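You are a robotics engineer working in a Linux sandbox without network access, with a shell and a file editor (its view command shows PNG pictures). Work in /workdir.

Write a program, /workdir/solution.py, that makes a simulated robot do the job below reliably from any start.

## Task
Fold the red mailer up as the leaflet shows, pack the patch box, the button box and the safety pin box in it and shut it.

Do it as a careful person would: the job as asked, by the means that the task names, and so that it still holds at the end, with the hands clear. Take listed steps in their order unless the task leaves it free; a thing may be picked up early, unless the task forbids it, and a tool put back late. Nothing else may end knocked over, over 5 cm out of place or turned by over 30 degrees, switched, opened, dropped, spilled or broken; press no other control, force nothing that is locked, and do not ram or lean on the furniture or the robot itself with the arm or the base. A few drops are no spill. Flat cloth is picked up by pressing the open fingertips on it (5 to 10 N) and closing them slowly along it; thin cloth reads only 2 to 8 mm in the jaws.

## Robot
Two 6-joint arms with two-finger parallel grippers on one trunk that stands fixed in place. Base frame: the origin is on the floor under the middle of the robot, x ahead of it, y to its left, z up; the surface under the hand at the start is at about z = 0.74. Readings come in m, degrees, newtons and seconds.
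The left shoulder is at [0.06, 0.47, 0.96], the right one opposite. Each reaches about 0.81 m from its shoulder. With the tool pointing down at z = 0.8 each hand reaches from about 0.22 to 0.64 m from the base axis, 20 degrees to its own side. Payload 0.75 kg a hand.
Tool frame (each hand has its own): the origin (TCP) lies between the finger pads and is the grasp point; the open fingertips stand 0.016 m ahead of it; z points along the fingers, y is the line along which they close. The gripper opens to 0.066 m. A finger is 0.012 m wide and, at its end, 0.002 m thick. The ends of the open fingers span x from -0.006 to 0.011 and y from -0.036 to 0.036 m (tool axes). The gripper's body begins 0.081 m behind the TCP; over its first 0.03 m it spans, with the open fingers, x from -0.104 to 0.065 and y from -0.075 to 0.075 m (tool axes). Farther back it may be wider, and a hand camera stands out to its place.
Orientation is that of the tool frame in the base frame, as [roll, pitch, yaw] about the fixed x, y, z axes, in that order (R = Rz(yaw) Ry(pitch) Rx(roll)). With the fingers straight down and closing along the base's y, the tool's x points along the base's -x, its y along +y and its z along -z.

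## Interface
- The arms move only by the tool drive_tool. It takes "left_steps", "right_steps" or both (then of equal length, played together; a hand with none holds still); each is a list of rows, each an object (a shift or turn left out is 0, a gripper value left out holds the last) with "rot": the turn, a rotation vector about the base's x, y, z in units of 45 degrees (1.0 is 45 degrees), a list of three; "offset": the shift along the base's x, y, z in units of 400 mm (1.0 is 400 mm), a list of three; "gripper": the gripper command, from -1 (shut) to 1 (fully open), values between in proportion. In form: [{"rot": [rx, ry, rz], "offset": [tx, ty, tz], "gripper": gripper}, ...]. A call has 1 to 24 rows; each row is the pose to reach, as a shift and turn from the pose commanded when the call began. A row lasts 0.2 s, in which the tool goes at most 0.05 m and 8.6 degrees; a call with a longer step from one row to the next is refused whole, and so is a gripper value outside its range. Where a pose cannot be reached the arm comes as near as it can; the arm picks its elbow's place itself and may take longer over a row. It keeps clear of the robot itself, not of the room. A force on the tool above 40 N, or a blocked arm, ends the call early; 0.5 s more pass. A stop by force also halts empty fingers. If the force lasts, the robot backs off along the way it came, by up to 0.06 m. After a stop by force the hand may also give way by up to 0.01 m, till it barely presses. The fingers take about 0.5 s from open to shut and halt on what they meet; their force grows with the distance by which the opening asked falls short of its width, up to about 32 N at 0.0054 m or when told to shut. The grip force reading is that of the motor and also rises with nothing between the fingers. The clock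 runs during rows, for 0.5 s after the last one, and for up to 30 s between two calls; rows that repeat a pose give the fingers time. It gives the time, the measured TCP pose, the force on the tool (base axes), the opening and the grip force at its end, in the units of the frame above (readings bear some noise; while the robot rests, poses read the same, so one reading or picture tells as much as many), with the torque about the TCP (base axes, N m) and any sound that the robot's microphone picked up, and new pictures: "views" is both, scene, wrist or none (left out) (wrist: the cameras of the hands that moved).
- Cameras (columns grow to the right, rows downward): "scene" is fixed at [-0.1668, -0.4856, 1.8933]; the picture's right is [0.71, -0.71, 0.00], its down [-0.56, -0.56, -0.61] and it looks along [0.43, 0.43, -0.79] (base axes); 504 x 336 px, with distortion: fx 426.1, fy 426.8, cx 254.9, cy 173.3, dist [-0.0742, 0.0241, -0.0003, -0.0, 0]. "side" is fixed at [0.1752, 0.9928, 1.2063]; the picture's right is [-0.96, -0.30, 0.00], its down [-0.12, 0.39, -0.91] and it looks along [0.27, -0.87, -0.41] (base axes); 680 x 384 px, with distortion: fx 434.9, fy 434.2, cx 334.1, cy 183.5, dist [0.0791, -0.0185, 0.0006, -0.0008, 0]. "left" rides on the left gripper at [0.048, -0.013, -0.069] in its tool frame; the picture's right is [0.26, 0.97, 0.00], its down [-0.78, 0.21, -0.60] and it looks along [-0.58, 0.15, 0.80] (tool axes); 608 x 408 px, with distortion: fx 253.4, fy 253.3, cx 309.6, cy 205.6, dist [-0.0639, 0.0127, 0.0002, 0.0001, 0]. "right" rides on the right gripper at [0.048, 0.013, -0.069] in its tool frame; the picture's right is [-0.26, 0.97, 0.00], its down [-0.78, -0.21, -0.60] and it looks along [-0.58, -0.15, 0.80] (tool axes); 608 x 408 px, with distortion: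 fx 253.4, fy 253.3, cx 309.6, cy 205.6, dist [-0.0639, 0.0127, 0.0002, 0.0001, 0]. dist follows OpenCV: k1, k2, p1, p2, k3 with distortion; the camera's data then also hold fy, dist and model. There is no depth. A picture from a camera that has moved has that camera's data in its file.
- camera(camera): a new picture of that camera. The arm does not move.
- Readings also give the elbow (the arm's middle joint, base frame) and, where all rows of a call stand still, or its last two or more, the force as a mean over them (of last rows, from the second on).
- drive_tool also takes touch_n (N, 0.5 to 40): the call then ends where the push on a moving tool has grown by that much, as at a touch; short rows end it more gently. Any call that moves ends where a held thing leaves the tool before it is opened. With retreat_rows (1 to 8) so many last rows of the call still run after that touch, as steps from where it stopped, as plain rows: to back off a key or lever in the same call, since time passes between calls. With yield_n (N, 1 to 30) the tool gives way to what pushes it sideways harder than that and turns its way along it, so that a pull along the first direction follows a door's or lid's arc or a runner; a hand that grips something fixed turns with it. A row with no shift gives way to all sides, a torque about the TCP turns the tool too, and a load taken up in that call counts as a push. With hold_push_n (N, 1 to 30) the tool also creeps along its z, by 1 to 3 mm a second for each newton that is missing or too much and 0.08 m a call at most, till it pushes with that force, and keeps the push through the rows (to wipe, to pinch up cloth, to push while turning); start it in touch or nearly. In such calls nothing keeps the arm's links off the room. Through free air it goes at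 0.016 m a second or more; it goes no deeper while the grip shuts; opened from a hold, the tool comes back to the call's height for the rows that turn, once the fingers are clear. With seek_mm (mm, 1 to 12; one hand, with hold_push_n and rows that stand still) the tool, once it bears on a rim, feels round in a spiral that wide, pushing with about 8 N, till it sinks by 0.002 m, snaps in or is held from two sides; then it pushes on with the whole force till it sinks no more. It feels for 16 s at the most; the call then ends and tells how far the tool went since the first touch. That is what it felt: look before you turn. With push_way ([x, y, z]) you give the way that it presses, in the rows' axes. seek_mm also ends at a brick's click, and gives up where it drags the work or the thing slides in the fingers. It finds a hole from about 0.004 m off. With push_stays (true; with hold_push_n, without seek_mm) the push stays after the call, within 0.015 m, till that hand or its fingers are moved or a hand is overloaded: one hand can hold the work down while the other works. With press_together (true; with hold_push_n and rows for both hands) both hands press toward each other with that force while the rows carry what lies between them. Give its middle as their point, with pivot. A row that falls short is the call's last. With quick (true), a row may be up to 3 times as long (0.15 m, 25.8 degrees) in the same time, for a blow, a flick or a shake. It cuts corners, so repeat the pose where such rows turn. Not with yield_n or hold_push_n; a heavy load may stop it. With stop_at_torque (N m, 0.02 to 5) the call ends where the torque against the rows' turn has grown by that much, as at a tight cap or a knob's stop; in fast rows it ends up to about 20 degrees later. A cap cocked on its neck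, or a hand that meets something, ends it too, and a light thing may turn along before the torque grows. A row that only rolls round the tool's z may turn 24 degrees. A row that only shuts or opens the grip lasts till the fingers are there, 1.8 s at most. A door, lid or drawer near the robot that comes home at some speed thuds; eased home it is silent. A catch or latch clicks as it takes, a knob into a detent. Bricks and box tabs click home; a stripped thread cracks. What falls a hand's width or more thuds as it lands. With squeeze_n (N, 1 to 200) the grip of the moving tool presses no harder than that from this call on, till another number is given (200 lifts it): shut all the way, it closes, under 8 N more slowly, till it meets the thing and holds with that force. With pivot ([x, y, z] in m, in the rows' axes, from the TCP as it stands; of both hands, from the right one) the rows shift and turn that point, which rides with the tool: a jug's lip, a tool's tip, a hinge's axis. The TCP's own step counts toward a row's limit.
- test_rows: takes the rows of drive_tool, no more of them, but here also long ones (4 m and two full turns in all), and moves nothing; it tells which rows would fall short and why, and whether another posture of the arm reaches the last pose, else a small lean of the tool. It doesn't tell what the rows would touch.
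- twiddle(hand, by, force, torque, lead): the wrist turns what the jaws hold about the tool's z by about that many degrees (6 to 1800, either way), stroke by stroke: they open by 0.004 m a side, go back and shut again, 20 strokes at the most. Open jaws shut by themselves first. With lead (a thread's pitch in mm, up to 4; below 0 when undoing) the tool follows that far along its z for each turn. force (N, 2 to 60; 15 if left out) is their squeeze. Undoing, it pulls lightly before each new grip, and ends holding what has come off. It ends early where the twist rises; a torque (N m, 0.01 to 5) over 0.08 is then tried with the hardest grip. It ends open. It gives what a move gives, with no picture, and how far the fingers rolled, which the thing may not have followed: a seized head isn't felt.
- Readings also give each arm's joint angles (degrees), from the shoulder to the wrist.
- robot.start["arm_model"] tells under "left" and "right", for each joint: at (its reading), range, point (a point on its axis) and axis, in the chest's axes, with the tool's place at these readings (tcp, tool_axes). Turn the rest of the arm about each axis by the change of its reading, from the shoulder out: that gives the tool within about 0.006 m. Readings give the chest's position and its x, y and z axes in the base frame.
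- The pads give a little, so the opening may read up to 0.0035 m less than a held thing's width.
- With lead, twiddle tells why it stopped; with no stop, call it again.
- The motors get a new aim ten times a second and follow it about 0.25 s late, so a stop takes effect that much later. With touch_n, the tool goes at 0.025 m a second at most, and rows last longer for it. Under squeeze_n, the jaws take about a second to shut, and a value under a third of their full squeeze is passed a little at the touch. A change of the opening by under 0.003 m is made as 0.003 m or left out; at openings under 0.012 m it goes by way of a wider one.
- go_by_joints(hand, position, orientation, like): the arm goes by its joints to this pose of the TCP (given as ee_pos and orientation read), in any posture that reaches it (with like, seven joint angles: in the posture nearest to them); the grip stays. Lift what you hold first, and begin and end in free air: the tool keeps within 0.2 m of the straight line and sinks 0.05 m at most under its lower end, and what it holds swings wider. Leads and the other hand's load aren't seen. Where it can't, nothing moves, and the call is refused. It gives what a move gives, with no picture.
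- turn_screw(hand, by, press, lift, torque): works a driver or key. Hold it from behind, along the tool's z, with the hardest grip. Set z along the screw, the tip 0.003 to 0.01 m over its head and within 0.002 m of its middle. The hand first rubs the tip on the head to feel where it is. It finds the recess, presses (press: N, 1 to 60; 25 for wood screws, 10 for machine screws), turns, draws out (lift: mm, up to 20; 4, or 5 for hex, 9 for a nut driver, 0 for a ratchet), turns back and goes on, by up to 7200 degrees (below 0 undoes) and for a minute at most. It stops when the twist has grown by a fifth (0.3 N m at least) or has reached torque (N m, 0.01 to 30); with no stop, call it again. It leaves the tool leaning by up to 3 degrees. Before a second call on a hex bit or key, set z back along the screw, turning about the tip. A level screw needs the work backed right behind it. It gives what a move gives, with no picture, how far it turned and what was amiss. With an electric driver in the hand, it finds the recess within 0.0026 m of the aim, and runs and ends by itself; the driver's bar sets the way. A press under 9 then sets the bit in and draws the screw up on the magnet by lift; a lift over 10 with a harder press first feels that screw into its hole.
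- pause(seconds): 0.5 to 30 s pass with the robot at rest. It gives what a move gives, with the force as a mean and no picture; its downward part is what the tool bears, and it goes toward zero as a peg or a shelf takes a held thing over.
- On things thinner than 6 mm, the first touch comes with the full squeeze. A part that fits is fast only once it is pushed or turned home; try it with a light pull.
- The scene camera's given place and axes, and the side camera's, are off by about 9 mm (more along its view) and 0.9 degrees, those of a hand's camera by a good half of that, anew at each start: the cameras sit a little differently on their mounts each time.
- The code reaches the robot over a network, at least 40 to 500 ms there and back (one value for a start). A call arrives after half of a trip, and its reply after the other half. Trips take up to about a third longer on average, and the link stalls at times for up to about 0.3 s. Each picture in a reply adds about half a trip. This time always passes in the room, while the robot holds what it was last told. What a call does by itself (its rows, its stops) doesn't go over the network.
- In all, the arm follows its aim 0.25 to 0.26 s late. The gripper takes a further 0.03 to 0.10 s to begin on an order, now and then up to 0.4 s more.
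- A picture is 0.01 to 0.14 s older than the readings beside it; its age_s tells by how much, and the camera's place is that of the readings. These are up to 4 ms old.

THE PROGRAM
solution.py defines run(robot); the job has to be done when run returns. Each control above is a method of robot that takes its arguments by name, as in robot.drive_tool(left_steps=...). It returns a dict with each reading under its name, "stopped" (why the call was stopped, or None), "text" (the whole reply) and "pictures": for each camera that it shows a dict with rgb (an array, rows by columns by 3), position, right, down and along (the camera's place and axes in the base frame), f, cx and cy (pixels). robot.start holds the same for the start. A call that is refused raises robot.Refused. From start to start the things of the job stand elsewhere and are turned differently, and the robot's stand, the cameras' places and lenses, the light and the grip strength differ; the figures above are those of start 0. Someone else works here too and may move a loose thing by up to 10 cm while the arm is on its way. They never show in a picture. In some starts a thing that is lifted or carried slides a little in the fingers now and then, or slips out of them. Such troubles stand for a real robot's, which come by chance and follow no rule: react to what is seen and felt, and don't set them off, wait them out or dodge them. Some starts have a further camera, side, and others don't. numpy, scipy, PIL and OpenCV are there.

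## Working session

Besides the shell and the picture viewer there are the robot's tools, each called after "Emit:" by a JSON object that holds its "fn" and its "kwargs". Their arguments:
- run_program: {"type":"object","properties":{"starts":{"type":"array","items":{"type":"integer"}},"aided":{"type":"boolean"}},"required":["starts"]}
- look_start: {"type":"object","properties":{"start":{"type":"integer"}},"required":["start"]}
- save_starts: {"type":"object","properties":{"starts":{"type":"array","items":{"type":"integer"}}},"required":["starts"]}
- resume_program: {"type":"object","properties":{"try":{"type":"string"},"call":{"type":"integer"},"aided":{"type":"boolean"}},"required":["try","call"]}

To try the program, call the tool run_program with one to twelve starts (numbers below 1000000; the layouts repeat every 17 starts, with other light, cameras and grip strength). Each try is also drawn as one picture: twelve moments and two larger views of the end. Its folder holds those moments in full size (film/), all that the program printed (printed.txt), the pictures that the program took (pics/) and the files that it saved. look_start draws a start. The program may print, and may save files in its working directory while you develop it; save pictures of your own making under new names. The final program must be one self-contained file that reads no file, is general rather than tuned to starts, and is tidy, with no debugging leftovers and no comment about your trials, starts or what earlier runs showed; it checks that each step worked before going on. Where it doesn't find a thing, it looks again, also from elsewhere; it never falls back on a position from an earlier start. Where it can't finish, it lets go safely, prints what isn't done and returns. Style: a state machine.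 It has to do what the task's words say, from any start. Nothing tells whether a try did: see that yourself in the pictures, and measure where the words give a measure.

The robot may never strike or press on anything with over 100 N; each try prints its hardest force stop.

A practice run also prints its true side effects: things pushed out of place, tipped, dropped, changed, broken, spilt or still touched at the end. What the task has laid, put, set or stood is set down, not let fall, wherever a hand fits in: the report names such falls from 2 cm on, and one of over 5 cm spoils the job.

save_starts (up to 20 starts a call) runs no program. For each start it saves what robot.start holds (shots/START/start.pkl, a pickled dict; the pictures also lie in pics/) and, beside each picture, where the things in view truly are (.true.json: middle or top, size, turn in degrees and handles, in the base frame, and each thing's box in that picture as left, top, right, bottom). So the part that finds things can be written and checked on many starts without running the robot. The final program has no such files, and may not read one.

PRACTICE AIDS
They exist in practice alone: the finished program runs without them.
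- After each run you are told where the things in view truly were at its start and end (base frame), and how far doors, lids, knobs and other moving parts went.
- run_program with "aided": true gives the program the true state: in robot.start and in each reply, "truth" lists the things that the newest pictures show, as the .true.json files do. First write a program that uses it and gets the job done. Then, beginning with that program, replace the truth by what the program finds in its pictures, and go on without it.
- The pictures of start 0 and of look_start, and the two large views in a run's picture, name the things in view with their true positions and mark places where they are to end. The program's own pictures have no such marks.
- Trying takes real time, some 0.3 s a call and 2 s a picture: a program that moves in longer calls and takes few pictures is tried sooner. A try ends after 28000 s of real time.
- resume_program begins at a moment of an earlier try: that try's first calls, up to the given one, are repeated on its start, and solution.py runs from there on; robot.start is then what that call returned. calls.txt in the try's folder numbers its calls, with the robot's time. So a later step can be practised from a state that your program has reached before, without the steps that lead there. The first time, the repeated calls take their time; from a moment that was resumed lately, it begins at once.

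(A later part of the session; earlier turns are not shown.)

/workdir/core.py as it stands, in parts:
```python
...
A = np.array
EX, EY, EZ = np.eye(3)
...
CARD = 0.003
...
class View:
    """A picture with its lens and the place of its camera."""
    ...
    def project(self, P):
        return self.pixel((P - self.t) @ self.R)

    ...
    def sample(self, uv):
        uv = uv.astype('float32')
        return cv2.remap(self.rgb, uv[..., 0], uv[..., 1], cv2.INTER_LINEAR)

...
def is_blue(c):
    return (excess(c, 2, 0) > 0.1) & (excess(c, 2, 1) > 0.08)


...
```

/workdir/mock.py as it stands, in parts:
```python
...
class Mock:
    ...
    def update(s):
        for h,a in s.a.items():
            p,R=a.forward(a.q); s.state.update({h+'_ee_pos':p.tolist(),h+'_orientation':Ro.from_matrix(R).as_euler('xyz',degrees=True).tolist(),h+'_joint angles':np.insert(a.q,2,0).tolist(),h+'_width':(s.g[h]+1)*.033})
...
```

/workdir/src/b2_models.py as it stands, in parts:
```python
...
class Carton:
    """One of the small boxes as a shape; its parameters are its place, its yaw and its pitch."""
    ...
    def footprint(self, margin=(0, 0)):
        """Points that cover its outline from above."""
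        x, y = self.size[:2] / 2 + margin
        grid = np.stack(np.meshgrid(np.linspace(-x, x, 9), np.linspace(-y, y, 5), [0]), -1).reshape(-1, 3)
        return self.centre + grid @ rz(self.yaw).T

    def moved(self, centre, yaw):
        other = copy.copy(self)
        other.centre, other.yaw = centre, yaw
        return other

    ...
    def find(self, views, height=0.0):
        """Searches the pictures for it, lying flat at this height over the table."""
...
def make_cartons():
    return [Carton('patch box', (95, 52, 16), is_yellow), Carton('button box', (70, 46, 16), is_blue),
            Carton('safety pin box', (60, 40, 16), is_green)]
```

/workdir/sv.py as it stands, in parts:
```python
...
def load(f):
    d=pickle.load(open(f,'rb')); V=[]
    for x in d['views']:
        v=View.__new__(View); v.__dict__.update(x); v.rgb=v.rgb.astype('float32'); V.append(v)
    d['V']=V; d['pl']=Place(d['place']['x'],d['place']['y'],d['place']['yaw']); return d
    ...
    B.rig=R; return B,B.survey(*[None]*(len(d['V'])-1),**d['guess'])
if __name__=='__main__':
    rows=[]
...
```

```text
truly, at the end (base frame, m): red mailer middle [0.38, 0.004, 0.741], turned -90.0 degrees; patch box middle [0.384, 0.055, 0.751], turned -1.0 degrees; red mailer inside top [0.384, 0.004, 0.743], turned -90.0 degrees; button box middle [0.381, -0.054, 0.751], turned 0.0 degrees; safety pin box middle [0.383, -0.001, 0.751], turned 0.0 degrees; red mailer left wall top middle [0.38, 0.099, 0.815], turned to 89.7 degrees (shut 90.0, open 0.0); red mailer right wall top middle [0.379, -0.092, 0.815], turned to 90.1 degrees (shut 90.0, open 0.0); red mailer left front ear middle [0.347, 0.099, 0.777], turned to 89.5 degrees (shut 90.0, open 0.0); red mailer left outer wall middle [0.38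, 0.102, 0.778], turned to 89.6 degrees (shut 90.0, open 0.0); red mailer right front ear middle [0.346, -0.091, 0.777], turned to 89.5 degrees (shut 90.0, open 0.0); red mailer right outer wall middle [0.379, -0.095, 0.778], turned to 89.6 degrees (shut 90.0, open 0.0); red mailer left inner wall middle [0.38, 0.095, 0.779], turned to 89.7 degrees (shut 90.0, open 0.0); red mailer left lid wing middle [0.382, 0.09, 0.785], turned to 91.7 degrees (shut 90.0, open 0.0); red mailer right inner wall middle [0.379, -0.088, 0.779], turned to 89.4 degrees (shut 90.0, open 0.0); red mailer right lid wing middle [0.381, -0.083, 0.785], turned to 91.2 degrees (shut 90.0, open 0.0); red mailer left back ear middle [0.412, 0.098, 0.776], turned to 89.5 degrees (shut 90.0, open 0.0)
truly, parts that move: red mailer right inner wall turns from 90 (shut) to 0 (open) degrees: 0 at the start, 0 to 109.9 on the way, 89.4 at the end; red mailer front wall turns from 90 (shut) to 0 (open) degrees: 0 at the start, 0 to 149.4 on the way, 89.3 at the end; red mailer right wall top turns from 90 (shut) to 0 (open) degrees: 0 at the start, -0.3 to 97.2 on the way, 90.1 at the end; red mailer right front ear turns from 90 (shut) to 0 (open) degrees: -0 at the start, -32.1 to 152 on the way, 89.5 at the end; red mailer right outer wall turns from 90 (shut) to 0 (open) degrees: -0 at the start, -1.5 to 90.2 on the way, 89.6 at the end; red mailer left front ear turns from 90 (shut) to 0 (open) degrees: -0 at the start, -32.1 to 150.4 on the way, 89.5 at the end; red mailer back wall turns from 90 (shut) to 0 (open) degrees: -0 at the start, -0 to 91 on the way, 91 at the end; red mailer left outer wall turns from 90 (shut) to 0 (open) degrees: -0 at the start, -0.7 to 89.9 on the way, 89.6 at the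 end

start 45: the program ran to its end; ended at 1350 s after 745 calls; force stops 0; side effects: none; picture: runs/070_start45/film.png
truly, at the start (base frame, m): red mailer middle [0.377, 0.277, 0.741], turned -85.0 degrees; patch box middle [0.401, -0.068, 0.748], turned -86.0 degrees; red mailer inside top [0.381, 0.278, 0.743], turned -85.0 degrees; button box middle [0.298, -0.078, 0.748], turned -118.0 degrees; safety pin box middle [0.477, -0.031, 0.748], turned -96.0 degrees; red mailer right inner wall middle [0.396, 0.064, 0.741], turned to 0.0 degrees (shut 90.0, open 0.0); red mailer right wall top middle [0.392, 0.103, 0.741], turned to 0.0 degrees (shut 90.0, open 0.0); red mailer left outer wall middle [0.365, 0.412, 0.741], turned to -0.0 degrees (shut 90.0, open 0.0); red mailer back wall middle [0.472, 0.286, 0.741], turned to -0.0 degrees (shut 90.0, open 0.0); red mailer front wall middle [0.282, 0.269, 0.741], turned to 0.0 degrees (shut 90.0, open 0.0); red mailer left back ear middle [0.46, 0.406, 0.741], turned to 0.0 degrees (shut 90.0, open 0.0); red mailer left front ear middle [0.273, 0.39, 0.741], turned to -0.0 degrees (shut 90.0, open 0.0); red mailer left wall top middle [0.362, 0.451, 0.741], turned to 0.0 degrees (shut 90.0, open 0.0); red mailer right outer wall middle [0.389, 0.143, 0.741], turned to -0.0 degrees (shut 90.0, open 0.0); red mailer right front ear middle [0.294, 0.148, 0.741], turned to -0.0 degrees (shut 90.0, open 0.0); red mailer left inner wall middle [0.358, 0.49, 0.741], turned to 0.0 degrees (shut 90.0, open 0.0)
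truly, at the end (base frame, m): red mailer middle [0.383, 0.013, 0.741], turned -89.0 degrees; patch box middle [0.385, 0.066, 0.751], turned 1.0 degrees; red mailer inside top [0.387, 0.013, 0.743], turned -89.0 degrees; button box middle [0.385, -0.044, 0.751], turned 2.0 degrees; safety pin box middle [0.384, 0.01, 0.751], turned 1.0 degrees; red mailer left wall top middle [0.381, 0.108, 0.814], turned to 90.5 degrees (shut 90.0, open 0.0); red mailer left front ear middle [0.349, 0.108, 0.777], turned to 89.5 degrees (shut 90.0, open 0.0); red mailer left outer wall middle [0.381, 0.111, 0.778], turned to 89.6 degrees (shut 90.0, open 0.0); red mailer right wall top middle [0.384, -0.082, 0.814], turned to 91.0 degrees (shut 90.0, open 0.0); red mailer left lid wing middle [0.383, 0.1, 0.785], turned to 89.7 degrees (shut 90.0, open 0.0); red mailer left inner wall middle [0.381, 0.104, 0.778], turned to 88.9 degrees (shut 90.0, open 0.0); red mailer left back ear middle [0.413, 0.108, 0.776], turned to 89.5 degrees (shut 90.0, open 0.0); red mailer right front ear middle [0.351, -0.083, 0.777], turned to 89.5 degrees (shut 90.0, open 0.0); red mailer right outer wall middle [0.384, -0.086, 0.778], turned to 89.6 degrees (shut 90.0, open 0.0); tea towel middle [0.402, 0.701, 0.76], its own corners [[0.445, 0.688, 0.741], [0.481, 0.808, 0.742], [0.404, 0.788, 0.742], [0.287, 0.644, 0.741]], 24% lying open; red mailer right inner wall middle [0.384, -0.078, 0.778], turned to 88.5 degrees (shut 90.0, open 0.0)
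truly, parts that move: red mailer right inner wall turns from 90 (shut) to 0 (open) degrees: 0 at the start, 0 to 107.6 on the way, 88.5 at the end; red mailer right wall top turns from 90 (shut) to 0 (open) degrees: 0 at the start, -0.2 to 99.1 on the way, 91 at the end; red mailer left outer wall turns from 90 (shut) to 0 (open) degrees: -0 at the start, -0.5 to 90.3 on the way, 89.6 at the end; red mailer back wall turns from 90 (shut) to 0 (open) degrees: -0 at the start, -0 to 90.9 on the way, 90.9 at the end; red mailer front wall turns from 90 (shut) to 0 (open) degrees: 0 at the start, 0 to 148.7 on the way, 89.4 at the end; red mailer left back ear turns from 90 (shut) to 0 (open) degrees: 0 at the start, -26.2 to 153.5 on the way, 89.5 at the end; red mailer left front ear turns from 90 (shut) to 0 (open) degrees: -0 at the start, -28.6 to 150.9 on the way, 89.5 at the end; red mailer left wall top turns from 90 (shut) to 0 (open) degrees: 0 at the start, 0 to 99.6 on the way, 90.5 at the end

start 37: the program ran to its end; ended at 1507 s after 715 calls; force stops 0; side effects: none; picture: runs/070_start37/film.png
truly, at the start (base frame, m): red mailer middle [0.415, 0.36, 0.741], turned -83.0 degrees; patch box middle [0.443, -0.029, 0.748], turned -79.0 degrees; red mailer inside top [0.419, 0.36, 0.743], turned -83.0 degrees; button box middle [0.324, -0.013, 0.748], turned -103.0 degrees; safety pin box middle [0.529, -0.011, 0.748], turned -102.0 degrees; red mailer front wall middle [0.321, 0.348, 0.741], turned to 0.0 degrees (shut 90.0, open 0.0); red mailer left front ear middle [0.307, 0.469, 0.741], turned to -0.0 degrees (shut 90.0, open 0.0); red mailer left outer wall middle [0.399, 0.494, 0.741], turned to -0.0 degrees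 (shut 90.0, open 0.0); red mailer right inner wall middle [0.441, 0.147, 0.741], turned to 0.0 degrees (shut 90.0, open 0.0); red mailer right front ear middle [0.336, 0.228, 0.741], turned to -0.0 degrees (shut 90.0, open 0.0); red mailer left wall top middle [0.394, 0.533, 0.741], turned to 0.0 degrees (shut 90.0, open 0.0); red mailer back wall middle [0.51, 0.371, 0.741], turned to -0.0 degrees (shut 90.0, open 0.0); red mailer right outer wall middle [0.431, 0.226, 0.741], turned to -0.0 degrees (shut 90.0, open 0.0); red mailer left back ear middle [0.494, 0.491, 0.741], turned to 0.0 degrees (shut 90.0, open 0.0); red mailer right wall top middle [0.436, 0.186, 0.741], turned to 0.0 degrees (shut 90.0, open 0.0); red mailer left inner wall middle [0.389, 0.572, 0.741], turned to 0.0 degrees (shut 90.0, open 0.0)
truly, at the end (base frame, m): red mailer middle [0.376, 0.008, 0.741], turned -89.0 degrees; patch box middle [0.379, 0.059, 0.751], turned 0.0 degrees; red mailer inside top [0.38, 0.008, 0.743], turned -89.0 degrees; button box middle [0.378, -0.05, 0.751], turned 2.0 degrees; safety pin box middle [0.38, 0.003, 0.751], turned -180.0 degrees; red mailer left wall top middle [0.374, 0.103, 0.815], turned to 90.2 degrees (shut 90.0, open 0.0); red mailer right wall top middle [0.377, -0.087, 0.814], turned to 90.7 degrees (shut 90.0, open 0.0); red mailer left front ear middle [0.341, 0.103, 0.777], turned to 89.5 degrees (shut 90.0, open 0.0); red mailer left outer wall middle [0.374, 0.107, 0.778], turned to 89.6 degrees (shut 90.0, open 0.0); red mailer left inner wall middle [0.374, 0.099, 0.779], turned to 89.2 degrees (shut 90.0, open 0.0); red mailer left lid wing middle [0.376, 0.095, 0.785], turned to 91.1 degrees (shut 90.0, open 0.0); red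 mailer right front ear middle [0.344, -0.088, 0.777], turned to 89.5 degrees (shut 90.0, open 0.0); red mailer left back ear middle [0.406, 0.104, 0.776], turned to 89.5 degrees (shut 90.0, open 0.0); red mailer right outer wall middle [0.377, -0.09, 0.778], turned to 89.6 degrees (shut 90.0, open 0.0); red mailer right inner wall middle [0.377, -0.083, 0.778], turned to 88.7 degrees (shut 90.0, open 0.0); red mailer right lid wing middle [0.379, -0.078, 0.785], turned to 91.5 degrees (shut 90.0, open 0.0)
truly, parts that move: red mailer front wall turns from 90 (shut) to 0 (open) degrees: 0 at the start, 0 to 149.6 on the way, 89.4 at the end; red mailer left front ear turns from 90 (shut) to 0 (open) degrees: -0 at the start, -32.9 to 151.7 on the way, 89.5 at the end; red mailer left outer wall turns from 90 (shut) to 0 (open) degrees: -0 at the start, -1 to 90.1 on the way, 89.6 at the end; red mailer right inner wall turns from 90 (shut) to 0 (open) degrees: 0 at the start, 0 to 103.7 on the way, 88.7 at the end; red mailer right front ear turns from 90 (shut) to 0 (open) degrees: -0 at the start, -32.9 to 151.9 on the way, 89.5 at the end; red mailer left wall top turns from 90 (shut) to 0 (open) degrees: 0 at the start, 0 to 98.7 on the way, 90.2 at the end; red mailer back wall turns from 90 (shut) to 0 (open) degrees: -0 at the start, -0 to 90.9 on the way, 90.9 at the end; red mailer right outer wall turns from 90 (shut) to 0 (open) degrees: -0 at the start, -3.1 to 90.2 on the way, 89.6 at the end

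start 40: the program ran to its end; ended at 1560 s after 750 calls; force stops 0; side effects: none; picture: runs/070_start40/film.png
truly, at the start (base frame, m): red mailer middle [0.418, 0.246, 0.741], turned -86.0 degrees; patch box middle [0.431, -0.123, 0.748], turned -113.0 degrees; red mailer inside top [0.422, 0.246, 0.743], turned -86.0 degrees; button box middle [0.327, -0.075, 0.748], turned -95.0 degrees; safety pin box middle [0.54, -0.121, 0.748], turned -98.0 degrees; red mailer right inner wall middle [0.434, 0.032, 0.741], turned to 0.0 degrees (shut 90.0, open 0.0); red mailer front wall middle [0.323, 0.239, 0.741], turned to 0.0 degrees (shut 90.0, open 0.0); red mailer right front ear middle [0.333, 0.118, 0.741], turned to -0.0 degrees (shut 90.0, open 0.0); red mailer right wall top middle [0.431, 0.071, 0.741], turned to 0.0 degrees (shut 90.0, open 0.0); red mailer right outer wall middle [0.428, 0.111, 0.741], turned to -0.0 degrees (shut 90.0, open 0.0); red mailer back wall middle [0.514, 0.253, 0.741], turned to -0.0 degrees (shut 90.0, open 0.0); red mailer left front ear middle [0.315, 0.36, 0.741], turned to -0.0 degrees (shut 90.0, open 0.0); red mailer right back ear middle [0.521, 0.131, 0.741], turned to 0.0 degrees (shut 90.0, open 0.0); red mailer left outer wall middle [0.408, 0.38, 0.741], turned to -0.0 degrees (shut 90.0, open 0.0); red mailer left back ear middle [0.503, 0.374, 0.741], turned to 0.0 degrees (shut 90.0, open 0.0); red mailer left wall top middle [0.405, 0.42, 0.741], turned to 0.0 degrees (shut 90.0, open 0.0)
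truly, at the end (base frame, m): red mailer middle [0.371, 0.01, 0.741], turned -90.0 degrees; patch box middle [0.377, 0.063, 0.751], turned -1.0 degrees; red mailer inside top [0.375, 0.01, 0.743], turned -90.0 degrees; button box middle [0.374, -0.048, 0.751], turned 2.0 degrees; safety pin box middle [0.375, 0.006, 0.751], turned 1.0 degrees; red mailer left wall top middle [0.371, 0.105, 0.815], turned to 89.9 degrees (shut 90.0, open 0.0); red mailer right wall top middle [0.372, -0.086, 0.815], turned to 88.8 degrees (shut 90.0, open 0.0); red mailer left front ear middle [0.338, 0.105, 0.777], turned to 89.5 degrees (shut 90.0, open 0.0); red mailer left outer wall middle [0.371, 0.108, 0.778], turned to 89.6 degrees (shut 90.0, open 0.0); red mailer left inner wall middle [0.371, 0.101, 0.779], turned to 89.6 degrees (shut 90.0, open 0.0); tea towel middle [0.452, 0.651, 0.76], its own corners [[0.495, 0.638, 0.741], [0.531, 0.758, 0.742], [0.454, 0.738, 0.742], [0.337, 0.594, 0.741]], 24% lying open; red mailer left lid wing middle [0.373, 0.096, 0.785], turned to 92.2 degrees (shut 90.0, open 0.0); red mailer left back ear middle [0.403, 0.105, 0.776], turned to 89.5 degrees (shut 90.0, open 0.0); red mailer right front ear middle [0.339, -0.086, 0.777], turned to 89.6 degrees (shut 90.0, open 0.0); red mailer right outer wall middle [0.372, -0.089, 0.778], turned to 89.6 degrees (shut 90.0, open 0.0); red mailer right inner wall middle [0.372, -0.082, 0.779], turned to 90.7 degrees (shut 90.0, open 0.0)
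truly, parts that move: red mailer right inner wall turns from 90 (shut) to 0 (open) degrees: 0 at the start, 0 to 109.7 on the way, 90.7 at the end; red mailer front wall turns from 90 (shut) to 0 (open) degrees: 0 at the start, 0 to 149.7 on the way, 89.4 at the end; red mailer right front ear turns from 90 (shut) to 0 (open) degrees: -0 at the start, -33.3 to 155 on the way, 89.6 at the end; red mailer right wall top turns from 90 (shut) to 0 (open) degrees: 0 at the start, -0.2 to 98.8 on the way, 88.8 at the end; red mailer right outer wall turns from 90 (shut) to 0 (open) degrees: -0 at the start, -3.5 to 90.3 on the way, 89.6 at the end; red mailer back wall turns from 90 (shut) to 0 (open) degrees: -0 at the start, -0 to 90.8 on the way, 90.8 at the end; red mailer left front ear turns from 90 (shut) to 0 (open) degrees: -0 at the start, -33.3 to 150.3 on the way, 89.5 at the end; red mailer right back ear turns from 90 (shut) to 0 (open) degrees: 0 at the start, -20.9 to 157.3 on the way, 89.6 at the end

start 41: the program ran to its end; ended at 98 s after 64 calls; force stops 0; side effects: none; picture: runs/070_start41/film.png
truly, at the start (base frame, m): red mailer middle [0.415, 0.293, 0.741], turned -85.0 degrees; patch box middle [0.455, -0.036, 0.748], turned -94.0 degrees; red mailer inside top [0.419, 0.293, 0.743], turned -85.0 degrees; button box middle [0.345, -0.072, 0.748], turned -85.0 degrees; safety pin box middle [0.531, -0.058, 0.748], turned -77.0 degrees; red mailer right inner wall middle [0.435, 0.079, 0.741], turned to 0.0 degrees (shut 90.0, open 0.0); red mailer right wall top middle [0.431, 0.118, 0.741], turned to 0.0 degrees (shut 90.0, open 0.0); red mailer right front ear middle [0.332, 0.163, 0.741], turned to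 -0.0 degrees (shut 90.0, open 0.0); red mailer right outer wall middle [0.427, 0.158, 0.741], turned to -0.0 degrees (shut 90.0, open 0.0); red mailer front wall middle [0.32, 0.284, 0.741], turned to 0.0 degrees (shut 90.0, open 0.0); red mailer right back ear middle [0.52, 0.18, 0.741], turned to 0.0 degrees (shut 90.0, open 0.0); red mailer left front ear middle [0.31, 0.405, 0.741], turned to -0.0 degrees (shut 90.0, open 0.0); red mailer back wall middle [0.51, 0.301, 0.741], turned to -0.0 degrees (shut 90.0, open 0.0)
truly, at the end (base frame, m): red mailer middle [0.415, 0.293, 0.741], turned -85.0 degrees; patch box middle [0.455, -0.036, 0.748], turned -94.0 degrees; red mailer inside top [0.419, 0.293, 0.743], turned -85.0 degrees; button box middle [0.345, -0.072, 0.748], turned -85.0 degrees; safety pin box middle [0.531, -0.058, 0.748], turned -77.0 degrees; red mailer left front ear middle [0.31, 0.405, 0.741], turned to -0.0 degrees (shut 90.0, open 0.0); red mailer left outer wall middle [0.403, 0.427, 0.741], turned to -0.0 degrees (shut 90.0, open 0.0); red mailer left wall top middle [0.399, 0.467, 0.741], turned to 0.0 degrees (shut 90.0, open 0.0); red mailer front wall middle [0.32, 0.284, 0.741], turned to 0.0 degrees (shut 90.0, open 0.0); red mailer left inner wall middle [0.395, 0.506, 0.741], turned to 0.0 degrees (shut 90.0, open 0.0); red mailer left back ear middle [0.498, 0.422, 0.741], turned to 0.0 degrees (shut 90.0, open 0.0); red mailer back wall middle [0.51, 0.301, 0.741], turned to -0.0 degrees (shut 90.0, open 0.0); red mailer right front ear middle [0.332, 0.163, 0.741], turned to -0.0 degrees (shut 90.0, open 0.0); red mailer right outer wall middle [0.427, 0.158, 0.741], turned to -0.0 degrees (shut 90.0, open 0.0); red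 mailer left lid wing middle [0.593, 0.424, 0.741], turned to 0.0 degrees (shut 90.0, open 0.0); red mailer right back ear middle [0.52, 0.18, 0.741], turned to 0.0 degrees (shut 90.0, open 0.0)
truly, parts that move: red mailer right inner wall turns from 90 (shut) to 0 (open) degrees: 0 at the start, 0 to 0 on the way, 0 at the end; red mailer right wall top turns from 90 (shut) to 0 (open) degrees: 0 at the start, 0 to 0 on the way, 0 at the end; red mailer right front ear turns from 90 (shut) to 0 (open) degrees: -0 at the start, -0 to -0 on the way, -0 at the end; red mailer right outer wall turns from 90 (shut) to 0 (open) degrees: -0 at the start, -0 to -0 on the way, -0 at the end; red mailer front wall turns from 90 (shut) to 0 (open) degrees: 0 at the start, 0 to 0 on the way, 0 at the end; red mailer right back ear turns from 90 (shut) to 0 (open) degrees: 0 at the start, 0 to 0 on the way, 0 at the end; red mailer left front ear turns from 90 (shut) to 0 (open) degrees: -0 at the start, -0 to -0 on the way, -0 at the end; red mailer back wall turns from 90 (shut) to 0 (open) degrees: -0 at the start, -0 to -0 on the way, -0 at the end

start 44: the program ran to its end; ended at 1314 s after 726 calls; force stops 0; side effects: none; picture: runs/070_start44/film.png
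truly, at the start (base frame, m): red mailer middle [0.422, 0.262, 0.741], turned -85.0 degrees; patch box middle [0.42, -0.115, 0.748], turned -75.0 degrees; red mailer inside top [0.426, 0.262, 0.743], turned -85.0 degrees; button box middle [0.332, -0.127, 0.748], turned -79.0 degrees; safety pin box middle [0.519, -0.101, 0.748], turned -88.0 degrees; red mailer front wall middle [0.327, 0.254, 0.741], turned to 0.0 degrees (shut 90.0, open 0.0); red mailer right front ear middle [0.338, 0.133, 0.741], turned to -0.0 degrees (shut 90.0, open 0.0); red mailer left front ear middle [0.319, 0.375, 0.741], turned to -0.0 degrees (shut 90.0, open 0.0); red mailer right inner wall middle [0.439, 0.048, 0.741], turned to 0.0 degrees (shut 90.0, open 0.0); red mailer right outer wall middle [0.433, 0.127, 0.741], turned to -0.0 degrees (shut 90.0, open 0.0); red mailer left outer wall middle [0.412, 0.396, 0.741], turned to -0.0 degrees (shut 90.0, open 0.0); red mailer right wall top middle [0.436, 0.088, 0.741], turned to 0.0 degrees (shut 90.0, open 0.0); red mailer back wall middle [0.518, 0.27, 0.741], turned to -0.0 degrees (shut 90.0, open 0.0); red mailer left wall top middle [0.408, 0.436, 0.741], turned to 0.0 degrees (shut 90.0, open 0.0); red mailer right back ear middle [0.526, 0.148, 0.741], turned to 0.0 degrees (shut 90.0, open 0.0); red mailer left back ear middle [0.506, 0.39, 0.741], turned to 0.0 degrees (shut 90.0, open 0.0)
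truly, at the end (base frame, m): red mailer middle [0.378, 0.007, 0.741], turned -87.0 degrees; patch box middle [0.376, 0.058, 0.751], turned 3.0 degrees; red mailer inside top [0.382, 0.007, 0.743], turned -87.0 degrees; button box middle [0.382, -0.05, 0.751], turned 4.0 degrees; safety pin box middle [0.38, 0.003, 0.751], turned 3.0 degrees; red mailer left wall top middle [0.373, 0.102, 0.815], turned to 89.5 degrees (shut 90.0, open 0.0); red mailer right wall top middle [0.384, -0.088, 0.815], turned to 90.1 degrees (shut 90.0, open 0.0); red mailer left outer wall middle [0.372, 0.105, 0.778], turned to 89.6 degrees (shut 90.0, open 0.0); red mailer left front ear middle [0.34, 0.1, 0.777], turned to 89.5 degrees (shut 90.0, open 0.0); red mailer left lid wing middle [0.375, 0.094, 0.785], turned to 89.2 degrees (shut 90.0, open 0.0); red mailer left inner wall middle [0.373, 0.098, 0.779], turned to 89.9 degrees (shut 90.0, open 0.0); tea towel middle [0.452, 0.651, 0.76], its own corners [[0.495, 0.638, 0.741], [0.531, 0.758, 0.742], [0.454, 0.738, 0.742], [0.337, 0.594, 0.741]], 24% lying open; red mailer left back ear middle [0.405, 0.103, 0.776], turned to 89.5 degrees (shut 90.0, open 0.0); red mailer right front ear middle [0.351, -0.09, 0.777], turned to 89.5 degrees (shut 90.0, open 0.0); red mailer right outer wall middle [0.384, -0.092, 0.778], turned to 89.6 degrees (shut 90.0, open 0.0); red mailer right inner wall middle [0.383, -0.085, 0.779], turned to 89.4 degrees (shut 90.0, open 0.0)
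truly, parts that move: red mailer front wall turns from 90 (shut) to 0 (open) degrees: 0 at the start, 0 to 149.2 on the way, 89.4 at the end; red mailer right front ear turns from 90 (shut) to 0 (open) degrees: -0 at the start, -31.2 to 157.4 on the way, 89.5 at the end; red mailer left front ear turns from 90 (shut) to 0 (open) degrees: -0 at the start, -31.2 to 152.5 on the way, 89.5 at the end; red mailer right inner wall turns from 90 (shut) to 0 (open) degrees: 0 at the start, 0 to 110.1 on the way, 89.4 at the end; red mailer right outer wall turns from 90 (shut) to 0 (open) degrees: -0 at the start, -2.1 to 90.1 on the way, 89.6 at the end; red mailer left outer wall turns from 90 (shut) to 0 (open) degrees: -0 at the start, -0.8 to 90.2 on the way, 89.6 at the end; red mailer right wall top turns from 90 (shut) to 0 (open) degrees: 0 at the start, -0.1 to 98.1 on the way, 90.1 at the end; red mailer back wall turns from 90 (shut) to 0 (open) degrees: -0 at the start, -0 to 90.9 on the way, 90.8 at the end

start 48: the program ran to its end; ended at 1381 s after 728 calls; force stops 0; side effects: none; picture: runs/070_start48/film.png
truly, at the start (base frame, m): red mailer middle [0.422, 0.334, 0.741], turned -86.0 degrees; patch box middle [0.443, -0.014, 0.748], turned -81.0 degrees; red mailer inside top [0.426, 0.334, 0.743], turned -86.0 degrees; button box middle [0.343, 0.015, 0.748], turned -70.0 degrees; safety pin box middle [0.543, 0.005, 0.748], turned -116.0 degrees; red mailer right inner wall middle [0.436, 0.12, 0.741], turned to 0.0 degrees (shut 90.0, open 0.0); red mailer right wall top middle [0.434, 0.159, 0.741], turned to 0.0 degrees (shut 90.0, open 0.0); red mailer right front ear middle [0.336, 0.206, 0.741], turned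 to -0.0 degrees (shut 90.0, open 0.0); red mailer right outer wall middle [0.431, 0.199, 0.741], turned to -0.0 degrees (shut 90.0, open 0.0); red mailer front wall middle [0.327, 0.327, 0.741], turned to 0.0 degrees (shut 90.0, open 0.0); red mailer right back ear middle [0.524, 0.219, 0.741], turned to 0.0 degrees (shut 90.0, open 0.0); red mailer left front ear middle [0.319, 0.448, 0.741], turned to -0.0 degrees (shut 90.0, open 0.0); red mailer left outer wall middle [0.412, 0.468, 0.741], turned to -0.0 degrees (shut 90.0, open 0.0); red mailer back wall middle [0.517, 0.34, 0.741], turned to -0.0 degrees (shut 90.0, open 0.0); red mailer left wall top middle [0.41, 0.508, 0.741], turned to 0.0 degrees (shut 90.0, open 0.0)
truly, at the end (base frame, m): red mailer middle [0.37, 0.009, 0.741], turned -91.0 degrees; patch box middle [0.378, 0.062, 0.751], turned -4.0 degrees; red mailer inside top [0.374, 0.009, 0.743], turned -91.0 degrees; button box middle [0.372, -0.051, 0.751], turned 0.0 degrees; safety pin box middle [0.372, 0.004, 0.751], turned -1.0 degrees; red mailer left wall top middle [0.372, 0.104, 0.815], turned to 90.0 degrees (shut 90.0, open 0.0); red mailer right wall top middle [0.367, -0.086, 0.814], turned to 90.7 degrees (shut 90.0, open 0.0); red mailer left front ear middle [0.339, 0.105, 0.777], turned to 89.5 degrees (shut 90.0, open 0.0); red mailer left outer wall middle [0.372, 0.107, 0.778], turned to 89.6 degrees (shut 90.0, open 0.0); red mailer right outer wall middle [0.367, -0.09, 0.778], turned to 89.6 degrees (shut 90.0, open 0.0); red mailer right front ear middle [0.335, -0.086, 0.777], turned to 89.5 degrees (shut 90.0, open 0.0); red mailer left inner wall middle [0.372, 0.1, 0.779], turned to 89.4 degrees (shut 90.0,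 open 0.0); red mailer left lid wing middle [0.373, 0.095, 0.785], turned to 90.7 degrees (shut 90.0, open 0.0); red mailer right lid wing middle [0.369, -0.079, 0.785], turned to 89.4 degrees (shut 90.0, open 0.0); red mailer right inner wall middle [0.368, -0.083, 0.778], turned to 88.7 degrees (shut 90.0, open 0.0); red mailer left back ear middle [0.404, 0.103, 0.776], turned to 89.5 degrees (shut 90.0, open 0.0)
truly, parts that move: red mailer right inner wall turns from 90 (shut) to 0 (open) degrees: 0 at the start, 0 to 108.6 on the way, 88.7 at the end; red mailer right wall top turns from 90 (shut) to 0 (open) degrees: 0 at the start, -0.4 to 99.1 on the way, 90.7 at the end; red mailer right front ear turns from 90 (shut) to 0 (open) degrees: -0 at the start, -30.9 to 152.6 on the way, 89.5 at the end; red mailer right outer wall turns from 90 (shut) to 0 (open) degrees: -0 at the start, -1.8 to 90.3 on the way, 89.6 at the end; red mailer front wall turns from 90 (shut) to 0 (open) degrees: 0 at the start, 0 to 149.2 on the way, 89.4 at the end; red mailer right back ear turns from 90 (shut) to 0 (open) degrees: 0 at the start, -18.7 to 155.3 on the way, 89.5 at the end; red mailer left front ear turns from 90 (shut) to 0 (open) degrees: -0 at the start, -30.9 to 151.6 on the way, 89.5 at the end; red mailer left outer wall turns from 90 (shut) to 0 (open) degrees: -0 at the start, -0.3 to 90.2 on the way, 89.6 at the end
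```

```bash
cd /workdir; cat > rep.sh <<'E'
#!/bin/bash
# rep.sh NNN : failures and last survey per start
for d in /workdir/runs/$1_start*; do echo "== ${d##*/} $(tail -1 $d/out.txt)"; grep -E "FAILED|Stopped|stopped|Gave|UNSEEN|Traceback|Error|unsettled|no fit|!!|short by" $d/out.txt | cut -c1-130; grep survey $d/out.txt | tail -1 | cut -c1-130; done
E
chmod +x rep.sh; ./rep.sh 070; cat runs/070_start41/out.txt | cut -c1-250
```

```text
== 070_start12 real time 3218 s
   [726] survey (0.372 0.008 1) err -0.2 -0.6 0.3 h434/720 v0.8 front=91/89 back=89/91 lid=89/91 tuck=96/88
== 070_start15 real time 3422 s
   [632] unsettled [2.  0.9 2.2]
   [724] survey (0.382 0.011 1) err 0.8 -2.4 -0.5 h569/761 v0.8 front=91/89 back=93/91 lid=91/91 tuck=88/88
== 070_start37 real time 3288 s
   [572] unsettled [-0.9 -2.4 -1.7]
   [713] survey (0.376 0.008 1) err -3.3 -2.9 -0.4 h618/784 v0.7 front=89/89 back=93/91 lid=91/91 tuck=88/88 rbe=95/90
== 070_start39 real time 3828 s
   [633] no fit safety pin box
   FAILED shut the lid front=89 back=91 lid=92 tuck=88 lfe=90 lbe=90 lw=92 lo=90 lt=90 li=89 rfe=90 rbe=90 rw=89 ro=90 rt=89 ri=90
   [799] survey (0.378 0.010 1) err -0.3 -0.3 -0.5 h625/825 v0.8 front=91/89 back=94/91 lid=91/92 tuck=88/88
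== 070_start40 real time 3365 s
   [66] no fit button box
   [246] width 46.8 !!
   FAILED lift the front edge back=82 lid=12 lbe=-9 rbe=-9
   [274] width 49.2 !!
   FAILED lift the front edge front=11 back=81 lid=12 lbe=-9 rbe=-9
   [748] survey (0.371 0.010 0) err 7.5 -0.0 0.2 h585/771 v0.7 front=89/89 back=93/91 lid=91/92 tuck=88/88
== 070_start41 real time 187 s
Gave up: the button box is out of reach. Not done: set the button box aside, set the patch box aside, set the safety pin box aside
== 070_start43 real time 3043 s
   [121] no fit safety pin box
   FAILED set the safety pin box aside 
   [721] survey (0.380 0.004 -0) err 0.8 -2.0 -0.5 h687/830 v0.7 front=91/89 back=93/91 lid=91/91 tuck=88/88
== 070_start44 real time 2964 s
   [724] survey (0.378 0.007 3) err -0.8 1.9 -0.1 h542/823 v0.8 front=92/89 back=89/91 lid=88/92 tuck=110/88
== 070_start45 real time 3126 s
   [743] survey (0.383 0.013 1) err -2.0 -0.9 0.2 h487/761 v0.8 front=90/89 back=92/91 lid=91/91 tuck=88/88
== 070_start48 real time 3057 s
   [726] survey (0.370 0.009 -1) err -0.9 -5.8 -0.9 h664/796 v0.8 front=88/89 back=93/91 lid=91/91 tuck=88/88
== 070_start51 real time 2935 s
   [716] survey (0.374 0.007 -1) err 1.1 -0.4 -0.1 h713/844 v0.8 front=88/89 back=93/91 lid=91/91 tuck=88/88
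== 070_start53 real time 3302 s
   [265] stopped: stopped in row 11 (left hand): the held thing left the tool; the commanded pose is now the measured one
   [714] survey (0.370 0.005 0) err 6.0 1.1 -0.2 h706/835 v0.7 front=91/89 back=94/91 lid=91/91 tuck=88/88
[0] t=0 #0 find the blank
   sights [2, 8, 5] fingers [8, 5] miss 0.44 (0.415 0.293 5) err 1.1 -1.2 -0.2 [ 0.1  0.  -0.  -0.  -0.5  0. ] [-0.3  0.   0.3  0.1  0.2 -3.3]
[50] t=61 #1 find the boxes
    pat (0.455 -0.039 86) err [ 0. -3.  2.  0.]; but (0.784 -0.029 -33) err [439.  43.  -0.  52.]; saf (0.532 -0.061 -77) err [ 1. -3. -1.  0.]
[62] t=75 #2 set the button box aside
Gave up: the button box is out of reach. Not done: set the button box aside, set the patch box aside, set the safety pin box aside, slide the blank, measure the blank, lift the wing, fold the back wall, lift the front edge, fold the front wall, shift
real time 187 s
```

```bash
cd /workdir; export OMP_NUM_THREADS=1 OPENBLAS_NUM_THREADS=1; ls runs/070_start41 runs/070_start41/pics | head -60 | tr '\n' ' '; cat > t16.py <<'E'
from sv import *
import glob
f=sorted(glob.glob(lab.rd('70.41')+'/bx_*but.pkl'))[0]; d=pickle.load(open(f,'rb')); print(f,d['centre'],d['ok'],d['T'])
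V=[]
for x in d['views']:
    v=View.__new__(View); v.__dict__.update(x); v.rgb=v.rgb.astype('float32'); V.append(v)
ims=[]
for v in V[:4]:
    im=v.rgb.astype('uint8')[...,::-1].copy(); m=im.copy(); m[is_blue(v.rgb)]=(0,255,255)
    for p,c in ((d['centre'],(0,0,255)),(d['T']['centre'],(255,0,255))): cv2.circle(m,tuple(v.project(A(p)).round().astype(int)),14,c,1)
    ims.append(cv2.resize(np.vstack([im,m]),(500,670)))
cv2.imwrite('v/a.png',np.hstack(ims))
E
python3 t16.py
```

```text
runs/070_start41: bx_0062_but.pkl bx_0062_pat.pkl bx_0062_saf.pkl calls.txt ck_0000.pkl ck_0050.pkl ck_0062.pkl film film.png log.pkl out.txt pics printed.txt solution.py  runs/070_start41/pics: 000_left.json 000_left.png 000_right.json 000_right.png 000_scene.json 000_scene.png 000_side.json 000_side.png 004_scene.json 004_scene.png 007_left.json 007_left.png 011_left.json 011_left.png 014_left.json 014_left.png 018_left.json 018_left.png 021_left.json 021_left.png 025_left.json 025_left.png 029_left.json 029_left.png 033_left.json 033_left.png 038_right.json 038_right.png 041_right.json 041_right.png 045_right.json 045_right.png 048_right.json 048_right.png 052_right.json 052_right.png 055_right.json 055_right.png 059_scene.json 059_scene.png 063_right.json 063_right.png 064_scene.json /workdir/runs/070_start41/bx_0062_but.pkl [np.float64(0.7820000000000006), np.float64(-0.023999999999999466), np.float64(0.748)] True {'name': 'button box', 'centre': [0.345, -0.072, 0.748], 'size': [0.07, 0.046, 0.016], 'yaw': -85.0, 'tilt': 0, 'foot_top_z': [0.74, 0.756]}
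```

View /workdir/v/a.png

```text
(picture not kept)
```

```bash
cd /workdir; export OMP_NUM_THREADS=1 OPENBLAS_NUM_THREADS=1; cat > tb5.py <<'E'
"tb5.py runs: Carton.find on all saved views; colours of the paint"
from sv import *
import glob,multiprocessing as mp,core
cv2.setNumThreads(1)
def one(f):
    d=pickle.load(open(f,'rb')); T=d['T']
    if d['held'] or not T or T['centre'][2]>.753: return None
    V=[]
    for x in d['views']:
        v=View.__new__(View); v.__dict__.update(x); v.rgb=v.rgb.astype('float32'); V.append(v)
    b=[c for c in core.make_cartons() if c.name==d['name']][0]; b.on_card=T['centre'][2]>.7495
    ok=b.find(V,CARD*b.on_card); e=np.linalg.norm((b.centre-T['centre'])[:2])*1e3 if ok else -1
    t=b.moved(A(T['centre'])+EZ*.008,T['yaw']); c=V[0].sample(V[0].project(t.footprint((-.003,-.003))[None]))[0]; m=b.paint(c)
    return f,len(V),b.on_card,e,m.mean(),np.median(c[m].max(1)) if m.any() else 0,d['ok']
if __name__=='__main__':
    F=sorted(sum((glob.glob('runs/%s_*/bx_*.pkl'%r) for r in sys.argv[1:]),[]))
    with mp.Pool(2) as P: R=[r for r in P.map(one,F) if r]
    print(len(R),'missed',sum(r[3]<0 for r in R),'wrong',sum(r[3]>12 for r in R))
    for r in R:
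        if r[3]>12 or r[3]<0 and (r[1]>1 or not r[2]): print(r[0][5:],r[1],r[2],'%.0f %.2f %.0f'%r[3:6],r[6])
    for k in ('pat','but','saf'): print(k,np.percentile([r[5] for r in R if k in r[0][-8:] and r[4]>.2],[0,2,10,50]).round())
E
time python3 tb5.py 070 069
```

```text
513 missed 43 wrong 1
069_start4/bx_0116_saf.pkl 1 False -1 0.09 91 True
070_start40/bx_0066_but.pkl 1 False -1 0.04 121 False
070_start41/bx_0062_but.pkl 6 False 441 0.53 119 True
pat [ 45.  52.  73. 111.]
but [26. 32. 44. 72.]
saf [22. 24. 38. 71.]
real	1m2.517s
user	1m46.972s
sys	0m6.915s
```

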